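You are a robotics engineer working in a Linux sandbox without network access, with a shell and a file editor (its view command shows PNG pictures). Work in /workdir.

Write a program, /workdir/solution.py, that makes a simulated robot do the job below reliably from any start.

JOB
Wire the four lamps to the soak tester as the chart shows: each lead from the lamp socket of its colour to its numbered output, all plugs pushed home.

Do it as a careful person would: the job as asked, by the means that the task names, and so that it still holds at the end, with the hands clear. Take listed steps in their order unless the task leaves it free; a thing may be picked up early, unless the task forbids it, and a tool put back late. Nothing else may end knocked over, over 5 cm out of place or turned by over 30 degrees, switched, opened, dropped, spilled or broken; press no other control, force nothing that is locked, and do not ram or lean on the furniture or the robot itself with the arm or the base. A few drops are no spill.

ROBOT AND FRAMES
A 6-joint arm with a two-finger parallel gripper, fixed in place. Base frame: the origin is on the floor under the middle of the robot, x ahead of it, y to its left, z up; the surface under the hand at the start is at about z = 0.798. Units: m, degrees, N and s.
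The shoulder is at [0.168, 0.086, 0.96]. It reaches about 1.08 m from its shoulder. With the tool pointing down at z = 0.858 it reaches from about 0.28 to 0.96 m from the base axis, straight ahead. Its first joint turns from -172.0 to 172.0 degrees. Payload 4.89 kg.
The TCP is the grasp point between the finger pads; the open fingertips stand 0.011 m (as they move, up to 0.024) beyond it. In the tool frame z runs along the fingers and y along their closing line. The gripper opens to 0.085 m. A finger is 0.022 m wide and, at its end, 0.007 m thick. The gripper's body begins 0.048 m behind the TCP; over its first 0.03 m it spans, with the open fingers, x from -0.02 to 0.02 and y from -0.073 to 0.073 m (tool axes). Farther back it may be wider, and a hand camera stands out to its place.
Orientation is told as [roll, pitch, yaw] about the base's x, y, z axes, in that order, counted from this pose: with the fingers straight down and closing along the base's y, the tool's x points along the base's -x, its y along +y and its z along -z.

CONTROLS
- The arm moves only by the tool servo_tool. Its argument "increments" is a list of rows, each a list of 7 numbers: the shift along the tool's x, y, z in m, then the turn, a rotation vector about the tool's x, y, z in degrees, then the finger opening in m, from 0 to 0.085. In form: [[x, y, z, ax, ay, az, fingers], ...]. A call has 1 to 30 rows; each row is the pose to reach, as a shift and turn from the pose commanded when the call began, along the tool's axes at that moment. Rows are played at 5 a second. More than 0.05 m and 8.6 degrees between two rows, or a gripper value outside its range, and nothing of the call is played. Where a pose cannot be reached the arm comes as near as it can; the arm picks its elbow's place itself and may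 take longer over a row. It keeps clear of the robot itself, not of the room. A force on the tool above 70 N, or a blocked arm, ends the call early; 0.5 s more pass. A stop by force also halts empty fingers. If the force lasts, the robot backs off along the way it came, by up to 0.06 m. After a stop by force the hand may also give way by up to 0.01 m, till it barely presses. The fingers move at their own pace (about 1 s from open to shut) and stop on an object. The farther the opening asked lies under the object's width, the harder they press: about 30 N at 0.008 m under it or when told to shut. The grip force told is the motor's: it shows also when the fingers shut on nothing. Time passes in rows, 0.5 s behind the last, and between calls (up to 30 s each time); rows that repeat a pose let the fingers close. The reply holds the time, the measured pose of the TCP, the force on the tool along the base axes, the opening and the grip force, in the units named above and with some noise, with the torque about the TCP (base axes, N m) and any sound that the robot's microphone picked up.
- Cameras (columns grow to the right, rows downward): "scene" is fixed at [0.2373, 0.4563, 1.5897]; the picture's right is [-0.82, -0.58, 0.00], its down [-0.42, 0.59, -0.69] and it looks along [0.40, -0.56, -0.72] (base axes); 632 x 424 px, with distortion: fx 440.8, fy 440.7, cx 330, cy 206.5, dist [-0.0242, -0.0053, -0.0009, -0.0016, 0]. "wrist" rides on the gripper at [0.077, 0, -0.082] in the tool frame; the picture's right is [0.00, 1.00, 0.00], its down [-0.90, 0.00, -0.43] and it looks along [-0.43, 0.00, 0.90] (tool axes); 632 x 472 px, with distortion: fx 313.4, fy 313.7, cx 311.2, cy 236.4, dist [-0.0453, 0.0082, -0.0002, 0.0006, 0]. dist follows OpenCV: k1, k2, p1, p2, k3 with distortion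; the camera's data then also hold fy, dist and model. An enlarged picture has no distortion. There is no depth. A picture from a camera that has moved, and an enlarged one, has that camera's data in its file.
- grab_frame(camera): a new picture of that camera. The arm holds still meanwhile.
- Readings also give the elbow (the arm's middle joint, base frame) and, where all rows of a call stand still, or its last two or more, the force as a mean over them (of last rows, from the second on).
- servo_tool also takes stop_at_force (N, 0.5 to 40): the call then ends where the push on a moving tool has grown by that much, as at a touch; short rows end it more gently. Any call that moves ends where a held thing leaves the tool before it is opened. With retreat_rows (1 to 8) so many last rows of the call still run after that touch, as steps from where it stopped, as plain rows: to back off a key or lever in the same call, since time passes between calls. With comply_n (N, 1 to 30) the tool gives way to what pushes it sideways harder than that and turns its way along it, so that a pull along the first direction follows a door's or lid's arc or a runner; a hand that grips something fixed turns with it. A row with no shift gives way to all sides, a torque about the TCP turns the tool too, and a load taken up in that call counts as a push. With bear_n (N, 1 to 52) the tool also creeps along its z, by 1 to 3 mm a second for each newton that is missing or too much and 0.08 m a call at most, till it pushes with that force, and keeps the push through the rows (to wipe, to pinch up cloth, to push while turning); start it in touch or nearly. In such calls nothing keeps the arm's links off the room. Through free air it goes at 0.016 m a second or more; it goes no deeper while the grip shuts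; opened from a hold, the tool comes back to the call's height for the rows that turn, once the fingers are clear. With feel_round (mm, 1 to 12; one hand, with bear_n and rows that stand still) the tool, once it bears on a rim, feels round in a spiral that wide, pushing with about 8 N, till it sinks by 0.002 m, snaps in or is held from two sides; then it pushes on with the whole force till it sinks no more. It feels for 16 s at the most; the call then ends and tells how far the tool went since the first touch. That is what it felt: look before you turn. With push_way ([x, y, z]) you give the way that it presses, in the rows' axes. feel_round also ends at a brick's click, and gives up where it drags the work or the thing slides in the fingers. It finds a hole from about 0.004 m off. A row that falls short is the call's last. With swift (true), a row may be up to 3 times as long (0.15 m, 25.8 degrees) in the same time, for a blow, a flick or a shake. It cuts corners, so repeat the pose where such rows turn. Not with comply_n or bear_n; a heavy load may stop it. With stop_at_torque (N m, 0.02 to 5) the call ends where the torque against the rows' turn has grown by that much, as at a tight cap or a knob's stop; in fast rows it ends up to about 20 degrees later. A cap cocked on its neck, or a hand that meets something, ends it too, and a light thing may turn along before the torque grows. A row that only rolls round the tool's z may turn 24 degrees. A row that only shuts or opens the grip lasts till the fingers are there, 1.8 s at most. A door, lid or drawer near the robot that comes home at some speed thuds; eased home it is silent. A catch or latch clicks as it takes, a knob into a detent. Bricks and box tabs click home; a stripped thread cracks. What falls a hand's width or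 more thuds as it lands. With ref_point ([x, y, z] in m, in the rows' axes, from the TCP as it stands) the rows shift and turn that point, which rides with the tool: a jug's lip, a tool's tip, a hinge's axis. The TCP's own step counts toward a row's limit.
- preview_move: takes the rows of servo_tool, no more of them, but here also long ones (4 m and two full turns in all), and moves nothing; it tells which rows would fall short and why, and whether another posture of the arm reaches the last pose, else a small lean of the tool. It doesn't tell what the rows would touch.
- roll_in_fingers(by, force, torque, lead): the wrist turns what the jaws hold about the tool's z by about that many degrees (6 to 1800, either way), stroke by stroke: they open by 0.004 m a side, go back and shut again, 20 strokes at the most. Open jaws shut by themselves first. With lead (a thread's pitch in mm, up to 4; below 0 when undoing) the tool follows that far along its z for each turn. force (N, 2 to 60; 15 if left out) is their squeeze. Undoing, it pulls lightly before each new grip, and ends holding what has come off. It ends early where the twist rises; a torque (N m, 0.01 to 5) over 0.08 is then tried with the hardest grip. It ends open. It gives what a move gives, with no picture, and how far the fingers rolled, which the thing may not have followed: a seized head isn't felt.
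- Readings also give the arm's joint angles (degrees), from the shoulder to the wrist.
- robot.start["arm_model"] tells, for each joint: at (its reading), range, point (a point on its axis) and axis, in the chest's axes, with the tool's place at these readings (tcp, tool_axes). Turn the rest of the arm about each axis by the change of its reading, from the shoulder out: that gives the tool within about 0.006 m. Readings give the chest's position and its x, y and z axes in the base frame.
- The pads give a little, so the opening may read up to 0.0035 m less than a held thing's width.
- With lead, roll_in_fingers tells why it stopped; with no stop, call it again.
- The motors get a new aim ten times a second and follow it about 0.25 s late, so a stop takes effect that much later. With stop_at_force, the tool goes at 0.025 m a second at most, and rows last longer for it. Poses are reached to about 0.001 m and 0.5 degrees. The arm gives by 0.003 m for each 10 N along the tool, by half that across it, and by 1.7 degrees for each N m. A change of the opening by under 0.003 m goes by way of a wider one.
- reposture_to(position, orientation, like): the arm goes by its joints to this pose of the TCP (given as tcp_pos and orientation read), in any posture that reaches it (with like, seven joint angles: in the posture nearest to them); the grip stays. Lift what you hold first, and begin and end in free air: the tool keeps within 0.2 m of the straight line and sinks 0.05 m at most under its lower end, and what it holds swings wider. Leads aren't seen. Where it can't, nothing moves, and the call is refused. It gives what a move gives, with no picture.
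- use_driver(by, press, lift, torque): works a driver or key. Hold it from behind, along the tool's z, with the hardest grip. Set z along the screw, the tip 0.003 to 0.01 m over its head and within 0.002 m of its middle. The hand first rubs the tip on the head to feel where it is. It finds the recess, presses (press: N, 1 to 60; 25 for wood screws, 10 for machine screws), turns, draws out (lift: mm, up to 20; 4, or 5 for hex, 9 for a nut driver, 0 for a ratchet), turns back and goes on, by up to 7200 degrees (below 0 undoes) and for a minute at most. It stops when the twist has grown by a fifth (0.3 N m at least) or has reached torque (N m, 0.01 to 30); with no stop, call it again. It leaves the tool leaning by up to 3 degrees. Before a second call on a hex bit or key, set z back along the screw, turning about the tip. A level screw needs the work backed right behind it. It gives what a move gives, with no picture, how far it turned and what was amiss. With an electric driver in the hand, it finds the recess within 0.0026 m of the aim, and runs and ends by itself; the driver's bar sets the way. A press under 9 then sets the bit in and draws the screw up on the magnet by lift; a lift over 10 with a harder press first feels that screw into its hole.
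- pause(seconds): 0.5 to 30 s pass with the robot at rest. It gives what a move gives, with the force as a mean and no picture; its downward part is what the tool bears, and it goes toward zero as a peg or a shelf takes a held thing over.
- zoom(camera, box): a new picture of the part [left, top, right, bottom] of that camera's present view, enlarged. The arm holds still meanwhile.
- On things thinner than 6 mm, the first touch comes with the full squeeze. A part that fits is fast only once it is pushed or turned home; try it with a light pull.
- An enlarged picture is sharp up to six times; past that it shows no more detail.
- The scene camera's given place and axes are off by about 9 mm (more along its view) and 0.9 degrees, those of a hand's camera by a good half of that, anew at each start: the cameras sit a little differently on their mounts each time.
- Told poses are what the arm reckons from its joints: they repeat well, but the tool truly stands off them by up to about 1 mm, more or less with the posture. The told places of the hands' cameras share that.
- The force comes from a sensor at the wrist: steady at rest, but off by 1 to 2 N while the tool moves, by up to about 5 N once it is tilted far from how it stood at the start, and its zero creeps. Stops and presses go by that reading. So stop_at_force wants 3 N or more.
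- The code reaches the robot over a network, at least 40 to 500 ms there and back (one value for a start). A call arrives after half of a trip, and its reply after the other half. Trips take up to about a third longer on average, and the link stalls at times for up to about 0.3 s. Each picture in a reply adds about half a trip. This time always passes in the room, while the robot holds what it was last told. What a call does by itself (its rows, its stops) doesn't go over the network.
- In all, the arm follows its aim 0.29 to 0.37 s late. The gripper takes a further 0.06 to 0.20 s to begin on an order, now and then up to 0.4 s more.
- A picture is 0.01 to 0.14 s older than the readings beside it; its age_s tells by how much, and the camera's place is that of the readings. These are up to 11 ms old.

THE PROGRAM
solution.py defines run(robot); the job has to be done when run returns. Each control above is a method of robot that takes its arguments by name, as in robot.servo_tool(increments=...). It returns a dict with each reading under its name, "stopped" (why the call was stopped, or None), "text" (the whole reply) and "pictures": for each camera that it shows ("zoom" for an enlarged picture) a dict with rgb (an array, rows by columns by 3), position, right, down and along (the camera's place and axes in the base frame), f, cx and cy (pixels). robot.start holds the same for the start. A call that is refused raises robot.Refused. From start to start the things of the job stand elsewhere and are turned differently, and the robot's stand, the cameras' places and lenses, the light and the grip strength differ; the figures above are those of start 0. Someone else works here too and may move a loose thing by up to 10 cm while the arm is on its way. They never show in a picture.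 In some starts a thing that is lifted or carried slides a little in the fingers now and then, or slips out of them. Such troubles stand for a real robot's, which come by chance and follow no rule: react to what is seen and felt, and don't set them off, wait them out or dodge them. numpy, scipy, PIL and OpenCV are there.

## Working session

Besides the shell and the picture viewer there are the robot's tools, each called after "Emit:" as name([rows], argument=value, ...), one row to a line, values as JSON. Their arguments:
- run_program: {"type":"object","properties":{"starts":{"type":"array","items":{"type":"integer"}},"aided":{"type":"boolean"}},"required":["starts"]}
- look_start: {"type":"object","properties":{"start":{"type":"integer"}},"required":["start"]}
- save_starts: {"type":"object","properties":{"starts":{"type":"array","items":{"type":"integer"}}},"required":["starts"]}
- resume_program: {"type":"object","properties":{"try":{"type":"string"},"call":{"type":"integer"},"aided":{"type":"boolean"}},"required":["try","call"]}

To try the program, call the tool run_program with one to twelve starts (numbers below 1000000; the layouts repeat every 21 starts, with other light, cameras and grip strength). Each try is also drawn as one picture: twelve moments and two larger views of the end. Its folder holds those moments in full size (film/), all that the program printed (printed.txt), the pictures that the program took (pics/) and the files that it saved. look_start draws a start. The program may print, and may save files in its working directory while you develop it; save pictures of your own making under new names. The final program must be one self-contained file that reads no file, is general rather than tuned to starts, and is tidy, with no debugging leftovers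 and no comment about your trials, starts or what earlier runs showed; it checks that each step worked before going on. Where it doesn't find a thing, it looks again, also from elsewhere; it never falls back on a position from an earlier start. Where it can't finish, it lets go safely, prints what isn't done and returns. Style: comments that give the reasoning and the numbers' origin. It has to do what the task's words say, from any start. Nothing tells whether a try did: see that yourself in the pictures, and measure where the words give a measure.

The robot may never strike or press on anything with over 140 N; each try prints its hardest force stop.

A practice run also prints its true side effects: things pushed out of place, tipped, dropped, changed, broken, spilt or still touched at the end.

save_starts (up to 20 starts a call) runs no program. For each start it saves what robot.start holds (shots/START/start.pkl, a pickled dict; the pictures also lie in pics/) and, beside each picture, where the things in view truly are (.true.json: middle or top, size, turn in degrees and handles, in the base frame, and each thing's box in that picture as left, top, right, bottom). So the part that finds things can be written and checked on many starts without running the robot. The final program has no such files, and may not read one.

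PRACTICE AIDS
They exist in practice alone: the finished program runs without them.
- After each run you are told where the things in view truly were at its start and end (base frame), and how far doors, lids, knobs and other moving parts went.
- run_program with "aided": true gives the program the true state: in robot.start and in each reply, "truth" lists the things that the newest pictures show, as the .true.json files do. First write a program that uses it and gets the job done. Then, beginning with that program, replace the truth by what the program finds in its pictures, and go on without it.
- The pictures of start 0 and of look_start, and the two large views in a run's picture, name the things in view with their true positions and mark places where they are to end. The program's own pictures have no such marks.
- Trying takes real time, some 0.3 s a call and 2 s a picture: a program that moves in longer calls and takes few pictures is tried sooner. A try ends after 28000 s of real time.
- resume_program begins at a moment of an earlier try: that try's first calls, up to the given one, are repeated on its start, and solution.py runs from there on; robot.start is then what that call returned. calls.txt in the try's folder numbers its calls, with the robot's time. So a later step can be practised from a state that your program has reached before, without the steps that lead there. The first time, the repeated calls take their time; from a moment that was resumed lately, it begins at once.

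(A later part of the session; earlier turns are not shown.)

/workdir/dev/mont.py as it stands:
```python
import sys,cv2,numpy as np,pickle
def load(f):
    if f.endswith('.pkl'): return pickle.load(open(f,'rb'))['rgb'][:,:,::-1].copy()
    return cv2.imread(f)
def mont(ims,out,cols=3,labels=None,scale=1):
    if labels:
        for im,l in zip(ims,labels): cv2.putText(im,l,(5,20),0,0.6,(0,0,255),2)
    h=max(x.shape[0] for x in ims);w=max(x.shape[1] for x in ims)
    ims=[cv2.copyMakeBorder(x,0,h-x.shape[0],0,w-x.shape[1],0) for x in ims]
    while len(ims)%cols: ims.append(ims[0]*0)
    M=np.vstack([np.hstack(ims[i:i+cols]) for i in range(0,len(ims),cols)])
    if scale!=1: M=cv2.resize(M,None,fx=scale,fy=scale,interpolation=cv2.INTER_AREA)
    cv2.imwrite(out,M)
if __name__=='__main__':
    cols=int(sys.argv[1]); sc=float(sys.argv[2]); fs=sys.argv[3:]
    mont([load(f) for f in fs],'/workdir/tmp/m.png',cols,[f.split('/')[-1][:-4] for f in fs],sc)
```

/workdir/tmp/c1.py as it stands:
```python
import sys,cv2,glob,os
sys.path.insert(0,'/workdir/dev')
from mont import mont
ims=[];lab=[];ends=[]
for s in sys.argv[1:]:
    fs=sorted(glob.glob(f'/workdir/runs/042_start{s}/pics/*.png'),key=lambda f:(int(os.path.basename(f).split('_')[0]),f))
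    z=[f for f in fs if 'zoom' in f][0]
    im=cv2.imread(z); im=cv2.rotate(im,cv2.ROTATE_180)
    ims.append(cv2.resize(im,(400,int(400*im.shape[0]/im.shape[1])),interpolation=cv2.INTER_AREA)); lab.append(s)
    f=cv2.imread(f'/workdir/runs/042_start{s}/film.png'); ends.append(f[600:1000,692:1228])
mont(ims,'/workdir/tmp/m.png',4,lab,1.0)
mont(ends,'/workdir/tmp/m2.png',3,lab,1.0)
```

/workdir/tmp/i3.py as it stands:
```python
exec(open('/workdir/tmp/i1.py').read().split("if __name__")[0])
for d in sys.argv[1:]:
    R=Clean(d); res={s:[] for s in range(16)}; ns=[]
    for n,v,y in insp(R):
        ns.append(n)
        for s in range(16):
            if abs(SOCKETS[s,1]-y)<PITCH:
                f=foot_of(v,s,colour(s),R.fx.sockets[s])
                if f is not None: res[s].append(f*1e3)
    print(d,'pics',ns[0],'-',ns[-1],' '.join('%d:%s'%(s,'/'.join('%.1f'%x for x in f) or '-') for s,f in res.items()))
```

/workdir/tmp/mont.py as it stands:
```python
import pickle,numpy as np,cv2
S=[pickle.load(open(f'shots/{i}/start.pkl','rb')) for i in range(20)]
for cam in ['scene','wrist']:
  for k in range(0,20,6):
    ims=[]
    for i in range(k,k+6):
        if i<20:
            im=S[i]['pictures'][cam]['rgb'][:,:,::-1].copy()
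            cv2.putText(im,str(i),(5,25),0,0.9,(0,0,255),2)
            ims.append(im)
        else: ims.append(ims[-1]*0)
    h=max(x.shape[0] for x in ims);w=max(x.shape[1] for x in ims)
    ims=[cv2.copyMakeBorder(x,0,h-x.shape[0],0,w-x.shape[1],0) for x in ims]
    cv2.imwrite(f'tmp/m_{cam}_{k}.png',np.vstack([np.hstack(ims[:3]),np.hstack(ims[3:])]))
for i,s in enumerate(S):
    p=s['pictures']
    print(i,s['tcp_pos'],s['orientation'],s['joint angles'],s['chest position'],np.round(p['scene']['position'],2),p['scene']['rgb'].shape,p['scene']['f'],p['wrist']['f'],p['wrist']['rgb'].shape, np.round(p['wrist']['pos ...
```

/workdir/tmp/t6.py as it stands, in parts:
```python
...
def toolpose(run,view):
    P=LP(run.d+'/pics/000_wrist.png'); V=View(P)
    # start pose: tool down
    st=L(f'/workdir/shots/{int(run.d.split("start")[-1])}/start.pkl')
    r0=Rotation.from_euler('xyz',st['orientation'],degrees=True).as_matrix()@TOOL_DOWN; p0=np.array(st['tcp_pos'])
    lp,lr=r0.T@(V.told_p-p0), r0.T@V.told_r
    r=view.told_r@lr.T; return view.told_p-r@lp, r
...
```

View /workdir/tmp/m.png

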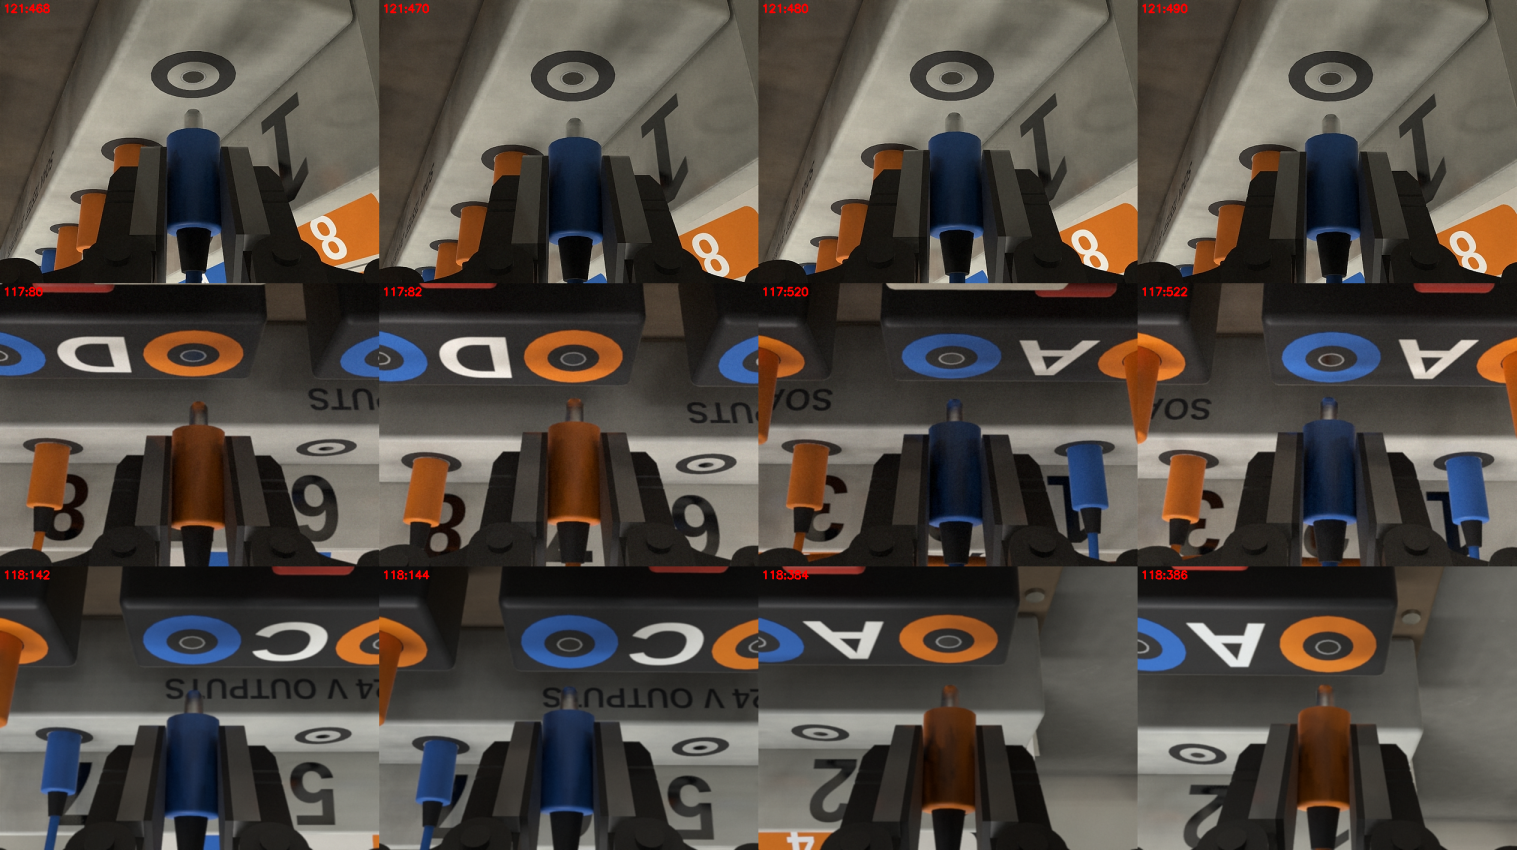

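Emit:
run_program(starts=[211,212,213,214,216,217,218,220,230,219,223,226])

```text
start 211: the program ran to its end; ended at 905 s after 486 calls; force stops 0; side effects: none; picture: runs/043_start211/film.png
truly, at the start (base frame, m): orange test lead middle [0.6, 0.188, 0.743]; orange plug middle [0.453, 0.196, 0.747], turned -93.0 degrees; orange plug middle [0.746, 0.179, 0.747], turned -93.0 degrees; blue test lead middle [0.58, -0.406, 0.743]; blue plug middle [0.434, -0.402, 0.747], turned -91.0 degrees; blue plug middle [0.727, -0.408, 0.747], turned -91.0 degrees; orange test lead middle [0.716, 0.26, 0.743]; orange plug middle [0.573, 0.251, 0.747], turned -88.0 degrees; orange plug middle [0.859, 0.271, 0.747], turned -87.0 degrees; blue test lead middle [0.713, -0.445, 0.743]; blue plug middle [0.569, -0.443, 0.748], turned -93.0 degrees; blue plug middle [0.857, -0.436, 0.748], turned -84.0 degrees; orange test lead middle [0.624, 0.304, 0.744]; orange plug middle [0.49, 0.365, 0.747], turned -114.0 degrees; orange plug middle [0.755, 0.238, 0.748], turned -118.0 degrees; blue test lead middle [0.637, -0.472, 0.743]
truly, at the end (base frame, m): orange test lead middle [0.679, -0.33, 0.849]; orange plug middle [0.725, -0.32, 0.813], turned -141.0 degrees; orange plug middle [0.645, -0.26, 0.808], turned 78.0 degrees; blue test lead middle [0.689, 0.044, 0.881]; blue plug middle [0.725, 0.1, 0.813], turned -165.0 degrees; blue plug middle [0.645, 0.04, 0.808], turned 92.0 degrees; orange test lead middle [0.689, -0.137, 0.878]; orange plug middle [0.725, -0.08, 0.813], turned -149.0 degrees; orange plug middle [0.645, -0.14, 0.808], turned 71.0 degrees; blue test lead middle [0.67, -0.267, 0.855]; blue plug middle [0.644, -0.2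, 0.809], turned -114.0 degrees; blue plug middle [0.725, -0.26, 0.813], turned 30.0 degrees; orange test lead middle [0.677, 0.014, 0.854]; orange plug middle [0.725, -0.02, 0.813], turned -149.0 degrees; orange plug middle [0.645, 0.1, 0.808], turned 91.0 degrees; blue test lead middle [0.7, -0.276, 0.877]
All eight leads are plugged in as the chart shows.

start 212: the program ran to its end; ended at 903 s after 476 calls; force stops 0; side effects: none; picture: runs/043_start212/film.png
truly, at the start (base frame, m): orange test lead middle [0.526, 0.175, 0.743]; orange plug middle [0.379, 0.182, 0.747], turned -92.0 degrees; orange plug middle [0.673, 0.173, 0.747], turned -90.0 degrees; blue test lead middle [0.634, -0.42, 0.743]; blue plug middle [0.487, -0.416, 0.747], turned -91.0 degrees; blue plug middle [0.78, -0.421, 0.747], turned -91.0 degrees; orange test lead middle [0.602, 0.204, 0.743]; orange plug middle [0.462, 0.236, 0.747], turned -103.0 degrees; orange plug middle [0.742, 0.173, 0.747], turned -105.0 degrees; blue test lead middle [0.625, -0.472, 0.743]; blue plug middle [0.483, -0.456, 0.747], turned -96.0 degrees; blue plug middle [0.769, -0.486, 0.747], turned -96.0 degrees; orange test lead middle [0.532, 0.253, 0.743]; orange plug middle [0.385, 0.239, 0.747], turned -85.0 degrees; orange plug middle [0.678, 0.265, 0.747], turned -85.0 degrees; blue test lead middle [0.553, -0.484, 0.743]
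truly, at the end (base frame, m): orange test lead middle [0.623, 0.011, 0.846]; orange plug middle [0.675, -0.021, 0.814], turned -160.0 degrees; orange plug middle [0.595, 0.1, 0.808], turned 82.0 degrees; blue test lead middle [0.643, -0.28, 0.875]; blue plug middle [0.595, -0.32, 0.808], turned -142.0 degrees; blue plug middle [0.675, -0.2, 0.813], turned 38.0 degrees; orange test lead middle [0.636, -0.136, 0.879]; orange plug middle [0.675, -0.08, 0.813], turned -157.0 degrees; orange plug middle [0.595, -0.14, 0.808], turned 69.0 degrees; blue test lead middle [0.627, -0.266, 0.863]; blue plug middle [0.595, -0.2, 0.808], turned -120.0 degrees; blue plug middle [0.675, -0.26, 0.813], turned 40.0 degrees; orange test lead middle [0.634, -0.326, 0.859]; orange plug middle [0.675, -0.32, 0.813], turned -141.0 degrees; orange plug middle [0.595, -0.26, 0.808], turned 78.0 degrees; blue test lead middle [0.634, -0.145, 0.86]
All eight leads are plugged in as the chart shows.

start 213: the program ran to its end; ended at 885 s after 489 calls; force stops 0; side effects: none; picture: runs/043_start213/film.png
truly, at the start (base frame, m): orange test lead middle [0.499, 0.125, 0.743]; orange plug middle [0.352, 0.119, 0.747], turned -88.0 degrees; orange plug middle [0.645, 0.129, 0.747], turned -88.0 degrees; blue test lead middle [0.509, -0.45, 0.743]; blue plug middle [0.362, -0.452, 0.747], turned -89.0 degrees; blue plug middle [0.656, -0.447, 0.747], turned -89.0 degrees; orange test lead middle [0.517, 0.182, 0.743]; orange plug middle [0.374, 0.192, 0.747], turned -93.0 degrees; orange plug middle [0.661, 0.175, 0.747], turned -93.0 degrees; blue test lead middle [0.507, -0.501, 0.743]; blue plug middle [0.363, -0.5, 0.747], turned -90.0 degrees;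 blue plug middle [0.651, -0.5, 0.747], turned -90.0 degrees; orange test lead middle [0.567, 0.256, 0.743]; orange plug middle [0.43, 0.307, 0.747], turned -109.0 degrees; orange plug middle [0.706, 0.214, 0.747], turned -101.0 degrees; blue test lead middle [0.487, -0.549, 0.743]
truly, at the end (base frame, m): orange test lead middle [0.611, -0.067, 0.865]; orange plug middle [0.545, -0.07, 0.808], turned -5.0 degrees; orange plug middle [0.625, -0.01, 0.813], turned 15.0 degrees; blue test lead middle [0.59, -0.007, 0.88]; blue plug middle [0.625, 0.05, 0.813], turned -166.0 degrees; blue plug middle [0.545, -0.01, 0.808], turned 96.0 degrees; orange test lead middle [0.578, -0.379, 0.849]; orange plug middle [0.625, -0.37, 0.813], turned -157.0 degrees; orange plug middle [0.545, -0.31, 0.808], turned 92.0 degrees; blue test lead middle [0.577, -0.199, 0.851]; blue plug middle [0.625, -0.19, 0.813], turned -158.0 degrees; blue plug middle [0.545, -0.13, 0.808], turned 81.0 degrees; orange test lead middle [0.577, -0.034, 0.843]; orange plug middle [0.625, -0.07, 0.813], turned -144.0 degrees; orange plug middle [0.545, 0.051, 0.809], turned 85.0 degrees; blue test lead middle [0.584, -0.316, 0.862]
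Output 2: the fingers landed on something.
All eight leads are plugged in as the chart shows.

start 214: the program ran to its end; ended at 852 s after 476 calls; force stops 0; side effects: none; picture: runs/043_start214/film.png
truly, at the start (base frame, m): orange test lead middle [0.49, 0.128, 0.743]; orange plug middle [0.343, 0.128, 0.747], turned -89.0 degrees; orange plug middle [0.637, 0.13, 0.747], turned -87.0 degrees; blue test lead middle [0.578, -0.465, 0.743]; blue plug middle [0.432, -0.478, 0.747], turned -85.0 degrees; blue plug middle [0.725, -0.451, 0.747], turned -85.0 degrees; orange test lead middle [0.606, 0.139, 0.743]; orange plug middle [0.463, 0.152, 0.747], turned -94.0 degrees; orange plug middle [0.749, 0.128, 0.747], turned -95.0 degrees; blue test lead middle [0.496, -0.488, 0.743]; blue plug middle [0.352, -0.496, 0.747], turned -86.0 degrees; blue plug middle [0.639, -0.478, 0.747], turned -86.0 degrees; orange test lead middle [0.551, 0.193, 0.743]; orange plug middle [0.405, 0.213, 0.747], turned -98.0 degrees; orange plug middle [0.696, 0.172, 0.747], turned -98.0 degrees; blue test lead middle [0.55, -0.555, 0.743]
truly, at the end (base frame, m): orange test lead middle [0.585, -0.186, 0.88]; orange plug middle [0.625, -0.13, 0.813], turned -150.0 degrees; orange plug middle [0.545, -0.19, 0.808], turned 47.0 degrees; blue test lead middle [0.576, -0.197, 0.865]; blue plug middle [0.545, -0.13, 0.808], turned -123.0 degrees; blue plug middle [0.625, -0.19, 0.813], turned 38.0 degrees; orange test lead middle [0.577, -0.378, 0.85]; orange plug middle [0.625, -0.37, 0.813], turned -159.0 degrees; orange plug middle [0.545, -0.31, 0.808], turned 90.0 degrees; blue test lead middle [0.592, -0.006, 0.879]; blue plug middle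 [0.625, 0.05, 0.813], turned -157.0 degrees; blue plug middle [0.546, -0.01, 0.808], turned 73.0 degrees; orange test lead middle [0.577, -0.037, 0.854]; orange plug middle [0.625, -0.07, 0.814], turned -151.0 degrees; orange plug middle [0.545, 0.05, 0.808], turned 93.0 degrees; blue test lead middle [0.583, -0.316, 0.862]
All eight leads are plugged in as the chart shows.

start 216: the program ran to its end; ended at 892 s after 493 calls; force stops 0; side effects: none; picture: runs/043_start216/film.png
truly, at the start (base frame, m): orange test lead middle [0.665, 0.234, 0.743]; orange plug middle [0.518, 0.23, 0.747], turned -89.0 degrees; orange plug middle [0.812, 0.237, 0.747], turned -89.0 degrees; blue test lead middle [0.677, -0.365, 0.743]; blue plug middle [0.53, -0.365, 0.747], turned -90.0 degrees; blue plug middle [0.823, -0.363, 0.747], turned -90.0 degrees; orange test lead middle [0.757, 0.269, 0.743]; orange plug middle [0.617, 0.301, 0.747], turned -102.0 degrees; orange plug middle [0.897, 0.238, 0.747], turned -102.0 degrees; blue test lead middle [0.692, -0.401, 0.743]; blue plug middle [0.548, -0.403, 0.747], turned -89.0 degrees; blue plug middle [0.836, -0.397, 0.747], turned -89.0 degrees; orange test lead middle [0.662, 0.312, 0.743]; orange plug middle [0.515, 0.319, 0.747], turned -93.0 degrees; orange plug middle [0.809, 0.303, 0.747], turned -93.0 degrees; blue test lead middle [0.742, -0.466, 0.743]
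truly, at the end (base frame, m): orange test lead middle [0.729, -0.28, 0.85]; orange plug middle [0.775, -0.27, 0.813], turned -143.0 degrees; orange plug middle [0.695, -0.21, 0.808], turned 80.0 degrees; blue test lead middle [0.741, 0.093, 0.88]; blue plug middle [0.775, 0.15, 0.813], turned -167.0 degrees; blue plug middle [0.695, 0.09, 0.808], turned 89.0 degrees; orange test lead middle [0.736, -0.086, 0.879]; orange plug middle [0.775, -0.03, 0.813], turned -161.0 degrees; orange plug middle [0.695, -0.09, 0.808], turned 75.0 degrees; blue test lead middle [0.723, -0.217, 0.858]; blue plug middle [0.695, -0.15, 0.808], turned -118.0 degrees; blue plug middle [0.775, -0.21, 0.813], turned 38.0 degrees; orange test lead middle [0.726, 0.063, 0.855]; orange plug middle [0.775, 0.03, 0.813], turned -141.0 degrees; orange plug middle [0.694, 0.15, 0.809], turned 81.0 degrees; blue test lead middle [0.752, -0.228, 0.875]
All eight leads are plugged in as the chart shows.

start 217: the program ran to its end; ended at 863 s after 484 calls; force stops 0; side effects: none; picture: runs/043_start217/film.png
truly, at the start (base frame, m): orange test lead middle [0.618, 0.202, 0.743]; orange plug middle [0.473, 0.179, 0.747], turned -81.0 degrees; orange plug middle [0.763, 0.228, 0.747], turned -80.0 degrees; blue test lead middle [0.647, -0.418, 0.743]; blue plug middle [0.501, -0.404, 0.747], turned -95.0 degrees; blue plug middle [0.793, -0.431, 0.747], turned -95.0 degrees; orange test lead middle [0.662, 0.203, 0.744]; orange plug middle [0.525, 0.246, 0.747], turned -110.0 degrees; orange plug middle [0.803, 0.173, 0.747], turned -100.0 degrees; blue test lead middle [0.555, -0.44, 0.743]; blue plug middle [0.411, -0.44, 0.747], turned -89.0 degrees;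 blue plug middle [0.698, -0.437, 0.747], turned -89.0 degrees; orange test lead middle [0.53, 0.226, 0.743]; orange plug middle [0.392, 0.177, 0.747], turned -71.0 degrees; orange plug middle [0.669, 0.275, 0.747], turned -71.0 degrees; blue test lead middle [0.538, -0.502, 0.743]
truly, at the end (base frame, m): orange test lead middle [0.638, -0.137, 0.88]; orange plug middle [0.675, -0.08, 0.813], turned -149.0 degrees; orange plug middle [0.595, -0.14, 0.808], turned 67.0 degrees; blue test lead middle [0.643, -0.28, 0.876]; blue plug middle [0.595, -0.32, 0.808], turned -132.0 degrees; blue plug middle [0.675, -0.2, 0.813], turned 33.0 degrees; orange test lead middle [0.624, 0.012, 0.851]; orange plug middle [0.675, -0.02, 0.814], turned -145.0 degrees; orange plug middle [0.596, 0.1, 0.809], turned 73.0 degrees; blue test lead middle [0.641, 0.043, 0.879]; blue plug middle [0.676, 0.099, 0.814], turned -162.0 degrees; blue plug middle [0.595, 0.04, 0.808], turned 81.0 degrees; orange test lead middle [0.634, -0.326, 0.859]; orange plug middle [0.675, -0.32, 0.813], turned -140.0 degrees; orange plug middle [0.594, -0.26, 0.808], turned 81.0 degrees; blue test lead middle [0.635, -0.267, 0.862]
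All eight leads are plugged in as the chart shows.

start 218: the program ran to its end; ended at 905 s after 481 calls; force stops 0; side effects: none; picture: runs/043_start218/film.png
truly, at the start (base frame, m): orange test lead middle [0.641, 0.111, 0.743]; orange plug middle [0.494, 0.104, 0.747], turned -88.0 degrees; orange plug middle [0.787, 0.117, 0.747], turned -89.0 degrees; blue test lead middle [0.679, -0.491, 0.743]; blue plug middle [0.533, -0.499, 0.747], turned -87.0 degrees; blue plug middle [0.826, -0.483, 0.747], turned -87.0 degrees; orange test lead middle [0.564, 0.113, 0.745]; orange plug middle [0.422, 0.13, 0.747], turned -93.0 degrees; orange plug middle [0.698, 0.066, 0.747], turned -114.0 degrees; blue test lead middle [0.604, -0.547, 0.743]; blue plug middle [0.463, -0.551, 0.747], turned -77.0 degrees; blue plug middle [0.736, -0.595, 0.747], turned -121.0 degrees; orange test lead middle [0.658, 0.204, 0.743]; orange plug middle [0.516, 0.17, 0.747], turned -82.0 degrees; orange plug middle [0.8, 0.243, 0.747], turned -76.0 degrees; blue test lead middle [0.538, -0.589, 0.743]
truly, at the end (base frame, m): orange test lead middle [0.635, -0.236, 0.88]; orange plug middle [0.675, -0.18, 0.813], turned -147.0 degrees; orange plug middle [0.594, -0.24, 0.809], turned 57.0 degrees; blue test lead middle [0.641, -0.378, 0.876]; blue plug middle [0.595, -0.42, 0.808], turned -139.0 degrees; blue plug middle [0.675, -0.299, 0.814], turned 36.0 degrees; orange test lead middle [0.63, -0.428, 0.855]; orange plug middle [0.675, -0.42, 0.813], turned -104.0 degrees; orange plug middle [0.595, -0.36, 0.808], turned 38.0 degrees; blue test lead middle [0.628, -0.246, 0.86]; blue plug middle [0.595, -0.18, 0.808], turned -110.0 degrees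; blue plug middle [0.675, -0.239, 0.814], turned 33.0 degrees; orange test lead middle [0.627, -0.087, 0.854]; orange plug middle [0.675, -0.12, 0.813], turned -140.0 degrees; orange plug middle [0.595, 0.0, 0.808], turned 81.0 degrees; blue test lead middle [0.633, -0.366, 0.863]
All eight leads are plugged in as the chart shows.

start 220: the program ran to its end; ended at 950 s after 477 calls; force stops 0; side effects: none; picture: runs/043_start220/film.png
truly, at the start (base frame, m): orange plug middle [0.194, 0.302, 0.747], turned -46.0 degrees; blue test lead middle [0.722, 0.002, 0.743]; blue plug middle [0.622, -0.106, 0.747], turned -42.0 degrees; blue plug middle [0.82, 0.11, 0.747], turned -42.0 degrees; orange test lead middle [0.339, 0.508, 0.744]; orange plug middle [0.229, 0.416, 0.747], turned -48.0 degrees; blue test lead middle [0.729, -0.047, 0.743]; blue plug middle [0.63, -0.15, 0.747], turned -44.0 degrees; blue plug middle [0.828, 0.058, 0.747], turned -44.0 degrees; orange test lead middle [0.235, 0.468, 0.743]; orange plug middle [0.156, 0.345, 0.747], turned -30.0 degrees; orange plug middle [0.321, 0.586, 0.747], turned -35.0 degrees; blue test lead middle [0.787, -0.064, 0.743]; blue plug middle [0.684, -0.169, 0.747], turned -44.0 degrees; blue plug middle [0.888, 0.042, 0.747], turned -44.0 degrees; orange test lead middle [0.246, 0.595, 0.743]
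truly, at the end (base frame, m): orange test lead middle [0.468, 0.342, 0.849]; orange plug middle [0.527, 0.357, 0.813], turned -111.0 degrees; orange plug middle [0.385, 0.385, 0.808], turned 126.0 degrees; blue test lead middle [0.585, 0.232, 0.849]; blue plug middle [0.612, 0.272, 0.813], turned -115.0 degrees; blue plug middle [0.513, 0.258, 0.808], turned 136.0 degrees; orange test lead middle [0.712, 0.107, 0.85]; orange plug middle [0.739, 0.145, 0.813], turned -78.0 degrees; orange plug middle [0.64, 0.131, 0.808], turned 109.0 degrees; blue test lead middle [0.458, 0.38, 0.879]; blue plug middle [0.442, 0.442, 0.813], turned -114.0 degrees; blue plug middle [0.428, 0.343, 0.808], turned 122.0 degrees; orange test lead middle [0.596, 0.268, 0.862]; orange plug middle [0.569, 0.315, 0.813], turned -99.0 degrees; orange plug middle [0.555, 0.216, 0.808], turned -169.0 degrees; blue test lead middle [0.671, 0.154, 0.863]
All eight leads are plugged in as the chart shows.

start 230: the program ran to its end; ended at 1014 s after 476 calls; force stops 0; side effects: none; picture: runs/043_start230/film.png
truly, at the start (base frame, m): orange test lead middle [0.389, 0.523, 0.743]; orange plug middle [0.285, 0.419, 0.747], turned -45.0 degrees; orange plug middle [0.493, 0.626, 0.747], turned -45.0 degrees; blue test lead middle [0.852, 0.131, 0.743]; blue plug middle [0.745, 0.03, 0.747], turned -46.0 degrees; blue plug middle [0.957, 0.233, 0.747], turned -46.0 degrees; orange test lead middle [0.345, 0.541, 0.743]; orange plug middle [0.242, 0.441, 0.747], turned -46.0 degrees; orange plug middle [0.448, 0.642, 0.747], turned -46.0 degrees; blue test lead middle [0.806, 0.053, 0.743]; blue plug middle [0.711, -0.055, 0.747], turned -41.0 degrees;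 blue plug middle [0.901, 0.161, 0.747], turned -41.0 degrees; orange test lead middle [0.32, 0.568, 0.743]; orange plug middle [0.214, 0.467, 0.747], turned -47.0 degrees; orange plug middle [0.427, 0.669, 0.747], turned -47.0 degrees; blue test lead middle [0.903, -0.007, 0.743]
truly, at the end (base frame, m): orange test lead middle [0.785, 0.176, 0.85]; orange plug middle [0.81, 0.216, 0.813], turned -96.0 degrees; orange plug middle [0.711, 0.201, 0.808], turned 128.0 degrees; blue test lead middle [0.762, 0.223, 0.875]; blue plug middle [0.754, 0.16, 0.809], turned -89.0 degrees; blue plug middle [0.725, 0.3, 0.813], turned 80.0 degrees; orange test lead middle [0.653, 0.319, 0.878]; orange plug middle [0.64, 0.385, 0.813], turned -105.0 degrees; orange plug middle [0.626, 0.286, 0.808], turned 108.0 degrees; blue test lead middle [0.529, 0.45, 0.878]; blue plug middle [0.512, 0.513, 0.813], turned -109.0 degrees; blue plug middle [0.498, 0.413, 0.808], turned 130.0 degrees; orange test lead middle [0.539, 0.418, 0.854]; orange plug middle [0.598, 0.428, 0.813], turned -100.0 degrees; orange plug middle [0.456, 0.456, 0.808], turned 132.0 degrees; blue test lead middle [0.657, 0.31, 0.859]
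All eight leads are plugged in as the chart shows.

start 219: the program ran to its end; ended at 994 s after 482 calls; force stops 0; side effects: none; picture: runs/043_start219/film.png
truly, at the start (base frame, m): orange test lead middle [0.558, -0.279, 0.743]; orange plug middle [0.455, -0.175, 0.747], turned -136.0 degrees; orange plug middle [0.66, -0.385, 0.747], turned -136.0 degrees; blue test lead middle [0.133, -0.709, 0.743]; blue plug middle [0.026, -0.609, 0.747], turned -133.0 degrees; blue plug middle [0.241, -0.809, 0.747], turned -133.0 degrees; orange test lead middle [0.589, -0.254, 0.743]; orange plug middle [0.491, -0.149, 0.747], turned -137.0 degrees; orange plug middle [0.689, -0.358, 0.747], turned -137.0 degrees; blue test lead middle [0.179, -0.797, 0.743]; blue plug middle [0.082, -0.69, 0.747], turned -137.0 degrees; blue plug middle [0.277, -0.902, 0.747], turned -137.0 degrees; orange test lead middle [0.708, -0.315, 0.743]; orange plug middle [0.613, -0.202, 0.747], turned -140.0 degrees; orange plug middle [0.801, -0.428, 0.747], turned -140.0 degrees; blue test lead middle [0.105, -0.795, 0.743]
truly, at the end (base frame, m): orange test lead middle [0.246, -0.714, 0.851]; orange plug middle [0.286, -0.739, 0.813], turned 174.0 degrees; orange plug middle [0.272, -0.64, 0.808], turned 29.0 degrees; blue test lead middle [0.518, -0.458, 0.88]; blue plug middle [0.584, -0.442, 0.813], turned 156.0 degrees; blue plug middle [0.484, -0.428, 0.808], turned 37.0 degrees; orange test lead middle [0.39, -0.582, 0.878]; orange plug middle [0.456, -0.569, 0.813], turned 165.0 degrees; orange plug middle [0.357, -0.555, 0.808], turned 23.0 degrees; blue test lead middle [0.294, -0.689, 0.873]; blue plug middle [0.23, -0.682, 0.808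], turned -174.0 degrees; blue plug middle [0.371, -0.654, 0.813], turned -8.0 degrees; orange test lead middle [0.483, -0.501, 0.881]; orange plug middle [0.541, -0.484, 0.813], turned 174.0 degrees; orange plug middle [0.442, -0.47, 0.808], turned 29.0 degrees; blue test lead middle [0.295, -0.672, 0.861]
All eight leads are plugged in as the chart shows.

start 223: the program ran to its end; ended at 851 s after 471 calls; force stops 0; side effects: none; picture: runs/043_start223/film.png
truly, at the start (base frame, m): orange test lead middle [0.329, 0.455, 0.743]; orange plug middle [0.22, 0.357, 0.747], turned -48.0 degrees; orange plug middle [0.439, 0.552, 0.747], turned -48.0 degrees; blue test lead middle [0.755, 0.043, 0.743]; blue plug middle [0.657, -0.066, 0.747], turned -42.0 degrees; blue plug middle [0.853, 0.152, 0.747], turned -42.0 degrees; orange test lead middle [0.301, 0.487, 0.743]; orange plug middle [0.199, 0.386, 0.747], turned -45.0 degrees; orange plug middle [0.402, 0.589, 0.747], turned -45.0 degrees; blue test lead middle [0.795, 0.027, 0.743]; blue plug middle [0.696, -0.078, 0.747], turned -43.0 degrees; blue plug middle [0.892, 0.132, 0.747], turned -43.0 degrees; orange test lead middle [0.304, 0.59, 0.743]; orange plug middle [0.215, 0.472, 0.747], turned -37.0 degrees; orange plug middle [0.393, 0.706, 0.747], turned -37.0 degrees; blue test lead middle [0.9, 0.07, 0.743]
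truly, at the end (base frame, m): orange test lead middle [0.749, 0.14, 0.849]; orange plug middle [0.774, 0.18, 0.813], turned -97.0 degrees; orange plug middle [0.675, 0.166, 0.808], turned 122.0 degrees; blue test lead middle [0.492, 0.413, 0.881]; blue plug middle [0.477, 0.478, 0.813], turned -124.0 degrees; blue plug middle [0.463, 0.378, 0.808], turned 139.0 degrees; orange test lead middle [0.617, 0.285, 0.879]; orange plug middle [0.604, 0.35, 0.813], turned -102.0 degrees; orange plug middle [0.591, 0.251, 0.808], turned 107.0 degrees; blue test lead middle [0.701, 0.182, 0.86]; blue plug middle [0.633, 0.208, 0.808], turned -72.0 degrees; blue plug middle [0.732, 0.223, 0.813], turned 82.0 degrees; orange test lead middle [0.504, 0.382, 0.854]; orange plug middle [0.562, 0.393, 0.813], turned -97.0 degrees; orange plug middle [0.421, 0.42, 0.808], turned 128.0 degrees; blue test lead middle [0.727, 0.194, 0.875]
All eight leads are plugged in as the chart shows.

start 226: the program ran to its end; ended at 923 s after 498 calls; force stops 0; side effects: none; picture: runs/043_start226/film.png
truly, at the start (base frame, m): orange test lead middle [0.485, -0.22, 0.743]; orange plug middle [0.388, -0.109, 0.747], turned -137.0 degrees; orange plug middle [0.571, -0.339, 0.747], turned -146.0 degrees; blue test lead middle [0.034, -0.652, 0.746]; blue plug middle [-0.058, -0.54, 0.747], turned -133.0 degrees; blue plug middle [0.078, -0.787, 0.747], turned -172.0 degrees; orange test lead middle [0.557, -0.263, 0.743]; orange plug middle [0.464, -0.153, 0.747], turned -135.0 degrees; orange plug middle [0.639, -0.381, 0.747], turned -149.0 degrees; blue test lead middle [0.145, -0.73, 0.743]; blue plug middle [0.027, -0.65, 0.747], turned -130.0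 degrees; blue plug middle [0.272, -0.798, 0.747], turned -115.0 degrees; orange test lead middle [0.561, -0.187, 0.743]; orange plug middle [0.474, -0.069, 0.747], turned -144.0 degrees; orange plug middle [0.648, -0.306, 0.747], turned -144.0 degrees; blue test lead middle [0.06, -0.717, 0.743]
truly, at the end (base frame, m): orange test lead middle [0.175, -0.64, 0.86]; orange plug middle [0.216, -0.668, 0.813], turned 172.0 degrees; orange plug middle [0.202, -0.569, 0.808], turned 6.0 degrees; blue test lead middle [0.22, -0.607, 0.877]; blue plug middle [0.159, -0.611, 0.808], turned 95.0 degrees; blue plug middle [0.301, -0.583, 0.814], turned 10.0 degrees; orange test lead middle [0.32, -0.509, 0.879]; orange plug middle [0.386, -0.498, 0.813], turned 165.0 degrees; orange plug middle [0.286, -0.484, 0.808], turned 21.0 degrees; blue test lead middle [0.448, -0.384, 0.879]; blue plug middle [0.414, -0.357, 0.808], turned -140.0 degrees; blue plug middle [0.513, -0.371, 0.813], turned -32.0 degrees; orange test lead middle [0.417, -0.398, 0.854]; orange plug middle [0.428, -0.456, 0.813], turned 175.0 degrees; orange plug middle [0.456, -0.315, 0.808], turned 34.0 degrees; blue test lead middle [0.225, -0.6, 0.865]
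All eight leads are plugged in as the chart shows.
```

```bash
cd /workdir && S="211 212 213 214 216 217 218 220 230 219 223 226"; (for s in $S; do python3 tmp/i3.py 043_start$s > tmp/i3_$s.txt 2>&1 & done; wait); for s in $S; do cat tmp/i3_$s.txt; done; for s in $S; do echo $s pauses $(grep -c pause runs/043_start$s/calls.txt) $(ls runs/043_start$s/pics/*.png | sed 's/.*\///; s/_zoom.png//; s/_wrist.png/W/; s/_scene.png//' | tr '\n' ' '); done; sed -i 's/042_start/043_start/g' tmp/c1.py; python3 tmp/c1.py $S; cmp solution.py runs/043_start211/solution.py && cmp solution.py runs/042_start116/solution.py && echo unchanged
```

```text
043_start211 pics 73 - 79 0:27.3 1:26.4 2:28.2/29.1 3:27.0/27.2 4:26.7/27.5 5:24.4/25.0 6:27.5/27.8 7:27.0/27.0 8:26.8 9:27.1 10:27.3 11:26.8/27.2 12:26.6 13:26.2 14:26.8/26.8 15:26.7
043_start212 pics 73 - 78 0:26.3 1:27.2 2:26.3/26.5 3:25.3/25.9 4:26.6/27.2 5:26.4/26.8 6:26.8 7:26.6 8:26.3 9:26.3 10:28.0 11:26.3/26.3 12:26.8 13:26.0 14:26.9 15:26.7
043_start213 pics 75 - 80 0:26.8 1:27.3 2:27.4 3:25.8 4:26.3/26.5 5:26.7/26.8 6:27.3/27.5 7:27.1/26.9 8:26.7 9:26.7 10:27.1 11:26.8 12:26.6 13:26.2 14:29.2/26.5 15:26.6/26.8
043_start214 pics 73 - 78 0:27.0 1:28.5 2:27.5/28.0 3:26.7/26.9 4:27.2 5:26.7 6:27.2/27.6 7:27.1/26.9 8:27.3 9:27.1 10:28.4 11:26.5/26.8 12:26.9 13:26.8 14:28.7/26.8 15:26.9/26.8
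043_start216 pics 80 - 85 0:25.8 1:28.5 2:25.3/26.1 3:25.3/26.1 4:25.9/26.6 5:25.5/26.0 6:25.8 7:25.4 8:26.9 9:27.8 10:27.1 11:26.5/27.2 12:27.8 13:26.6 14:26.0 15:26.5
043_start217 pics 74 - 81 0:26.9 1:25.0 2:28.4/28.8 3:27.0/26.9 4:27.8/28.5 5:28.6/28.5 6:26.6/27.3/26.2 7:27.7/27.7/27.6 8:26.5 9:26.1 10:27.5 11:26.7/26.7 12:27.3 13:26.8/27.1 14:30.4/28.7/27.5 15:27.3/27.3
043_start218 pics 77 - 81 0:27.0 1:27.2 2:26.8/27.4 3:26.3/26.7 4:25.2 5:26.2 6:25.5 7:26.1 8:27.6 9:27.4 10:27.2 11:26.7/27.1 12:27.2 13:26.2 14:28.6 15:26.6
043_start220 pics 72 - 78 0:25.6 1:27.1 2:27.0/27.5 3:27.0/27.1 4:26.7/26.7 5:26.7/26.4 6:26.6/26.8 7:26.8/26.6 8:26.6 9:26.3 10:27.3 11:26.7/26.7 12:26.7 13:26.5/26.2 14:31.2/26.5 15:26.6
043_start230 pics 73 - 78 0:26.7 1:26.7 2:27.2 3:27.0 4:25.7/26.0 5:26.7/26.6 6:26.5/27.2 7:28.5/28.4 8:26.7 9:27.1 10:26.9 11:27.1 12:26.6 13:26.6 14:29.8/27.6 15:26.9
043_start219 pics 76 - 81 0:28.1 1:27.6 2:27.3/27.3 3:27.3/27.2 4:26.8/27.7 5:26.6/27.2 6:27.8 7:27.2 8:27.6 9:27.3 10:27.5 11:27.3/27.3 12:27.4 13:26.6 14:28.0 15:26.7
043_start223 pics 72 - 76 0:26.1 1:27.1 2:25.6 3:25.9 4:27.0/26.9 5:26.1/26.0 6:26.2 7:25.6 8:26.7 9:26.4 10:26.4 11:26.6 12:26.2 13:26.2 14:26.0 15:25.8
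043_start226 pics 76 - 81 0:26.9 1:26.8 2:26.8/27.3 3:26.4/26.6 4:26.6/26.5 5:26.6/26.4 6:27.5 7:26.4 8:26.7 9:26.4 10:26.8 11:26.5/26.6 12:26.6 13:27.1 14:26.8 15:26.8
211 pauses 8 000 000W 001W 004W 008W 011W 015W 018 022W 026 041 047 061 064 068 079 092W 096 107 113 125 128 132 142 144 155 167W 171 181 187 199 202 205 215 227W 230 240 246 257 260 264 273 285W 288 299 305 316 319 322 332 343W 347 357 362 373 377 380 389 401W 404 415 420 432 435 438 447 458W 462 471 477 488 491 494 504 515 518 521 524 527 530 533
212 pauses 8 000 000W 001W 004W 008W 011W 015W 018 022W 026 041 047 061 064 068 079 092W 096 107 113 115 127 131 134 144 156W 160 170 176 188 191 194 204 216W 219 230 236 247 251 254 263 275W 278 290 295 307 310 313 323 334W 337 348 353 355 367 370 373 383 394W 397 408 413 425 428 431 440 452W 455 465 470 481 484 487 497 508 511 514 517 520 523
213 pauses 9 000 000W 001W 004W 008W 012W 015W 019 022W 026 041 047 060 064 067 078 091W 095 106 112 124 127 131 141 153W 156 166 172 184 187 191 200 212W 215 226 232 244 247 250 260 271W 274 286 291 303 306 309 319 330W 333 344 349 360 363 367 376 387W 390 400W 403 414 419 421 435 438 441 450 462W 465 475 480 482 493 496 499 509 520 523 526 529 532 535
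214 pauses 8 000 000W 001W 004W 008W 011W 015W 018 022W 026 040 046 059 063 066 077 090W 094 105 111 123 126 130 140 152W 155 166 171 183 186 190 199 211W 214 225 231 242 246 249 258 270W 273 284 290 301 304 307 317 328W 332 343 348 350 362 365 368 377 389W 392 403 408 420 423 426 435 446W 450 459 465 476 479 482 492 494 505 508 511 514 517 520
216 pauses 8 000 000W 001W 004W 008W 011W 015W 018 022W 026 041 047 049 063 066 070 080 093W 097 108 114 116 128 131 135 145 157W 160 171 177 179 191 194 198 207 219W 222 233 239 241 252 256 259 268 280W 283 294 300 302 313 316 320 329 340W 344 355 360 362 374 377 380 383 392 404W 407 418 423 425 437 440 443 452 464W 467 477 482 495 498 502 511 513 524 527 530 533 536 539
217 pauses 8 000 000W 001W 004W 008W 011W 015W 018 022W 026 041 047 060 064 067 078 080 094W 097 109 115 127 130 134 144 156W 159 169 175 187 190 193 203 215W 218 229 235 246 250 253 262 274W 277 288 294 305 308 311 321 332W 336 347 352 364 367 370 379 381 393W 396 407 412 424 427 430 439 451W 454 464 469 480 483 486 496 498 509 512 515 518 521 524 527 530
218 pauses 8 000 000W 001W 004W 008W 012W 015W 019 022W 026 041 047 049 063 066 070 081 094W 098 109 115 117 129 133 136 146 158W 162 172 178 190 193 196 206 218W 221 232 238 249 253 256 265 277W 280 291 297 299 310 313 317 326 338W 341 352 357 359 371 374 377 386 398W 401 412 417 419 431 434 437 446 458W 461 471 476 478 489 492 496 505 516 519 522 525 528
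220 pauses 8 000 000W 001W 004W 008W 012W 015W 019 022W 026 041 047 061 064 068 079 092W 096 108 114 126 130 133 143 155W 159 169 175 187 190 193 203 215W 218 229 235 246 249 253 262 274W 277 288 293 305 308 311 321 332W 336 347 352 354 366 369 372 381 393W 396 407 412 423 427 430 439 450W 454 463 469 480 483 486 496 507 510 513 516 519 522 525
230 pauses 8 000 000W 001W 005W 008W 012W 016W 019 023W 027 042 049 063 066 070 081 094W 098 110 116 118 130 134 137 147 159W 163 173 179 191 194 197 207 209 221W 225 235 241 252 256 259 268 280W 283 295 300 312 315 318 328 339W 342 353 358 370 373 376 386 397W 400 411 416 428 431 434 443 455W 458 468 473 484 487 490 500 511 514 517 520 523 526
219 pauses 8 000 000W 001W 004W 008W 012W 015W 019 023W 027 042 049 063 066 070 081 094W 098 110 116 128 132 135 145 147 159W 163 173 179 191 194 197 207 219W 222 233 239 250 254 257 266 268 280W 283 295 300 312 315 318 328 330 341W 344 356 361 372 375 379 388 399W 403 414 419 430 433 436 446 448 459W 462 472 478 489 492 495 504 506 518 521 524 527 530 533
223 pauses 8 000 000W 001W 004W 008W 011W 015W 018 022W 026 041 047 060 064 067 078 091W 095 106 112 124 127 131 141 153W 156 166 172 184 187 190 200 212W 215 226 232 243 247 250 259 271W 274 285 291 302 305 308 318 320 332W 335 346 351 363 366 369 378 390W 393 404 409 421 424 427 436 448W 451 461 466 477 480 483 493 504 507 510 513 516
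226 pauses 8 000 000W 001W 004W 008W 011W 015W 018 022W 026 041 047 061 064 068 079 092W 096 107 113 125 128 132 142 154W 158 168 174 178 180 197 199 212 215 218 228 240W 243 253 259 270 273 277 286 298W 301 312 318 329 332 335 345 356W 360 371 376 388 391 394 403 415W 418 429 434 445 449 452 461 472W 475 485 491 493 504 507 510 519 531 534 537 540 543 546
unchanged
```

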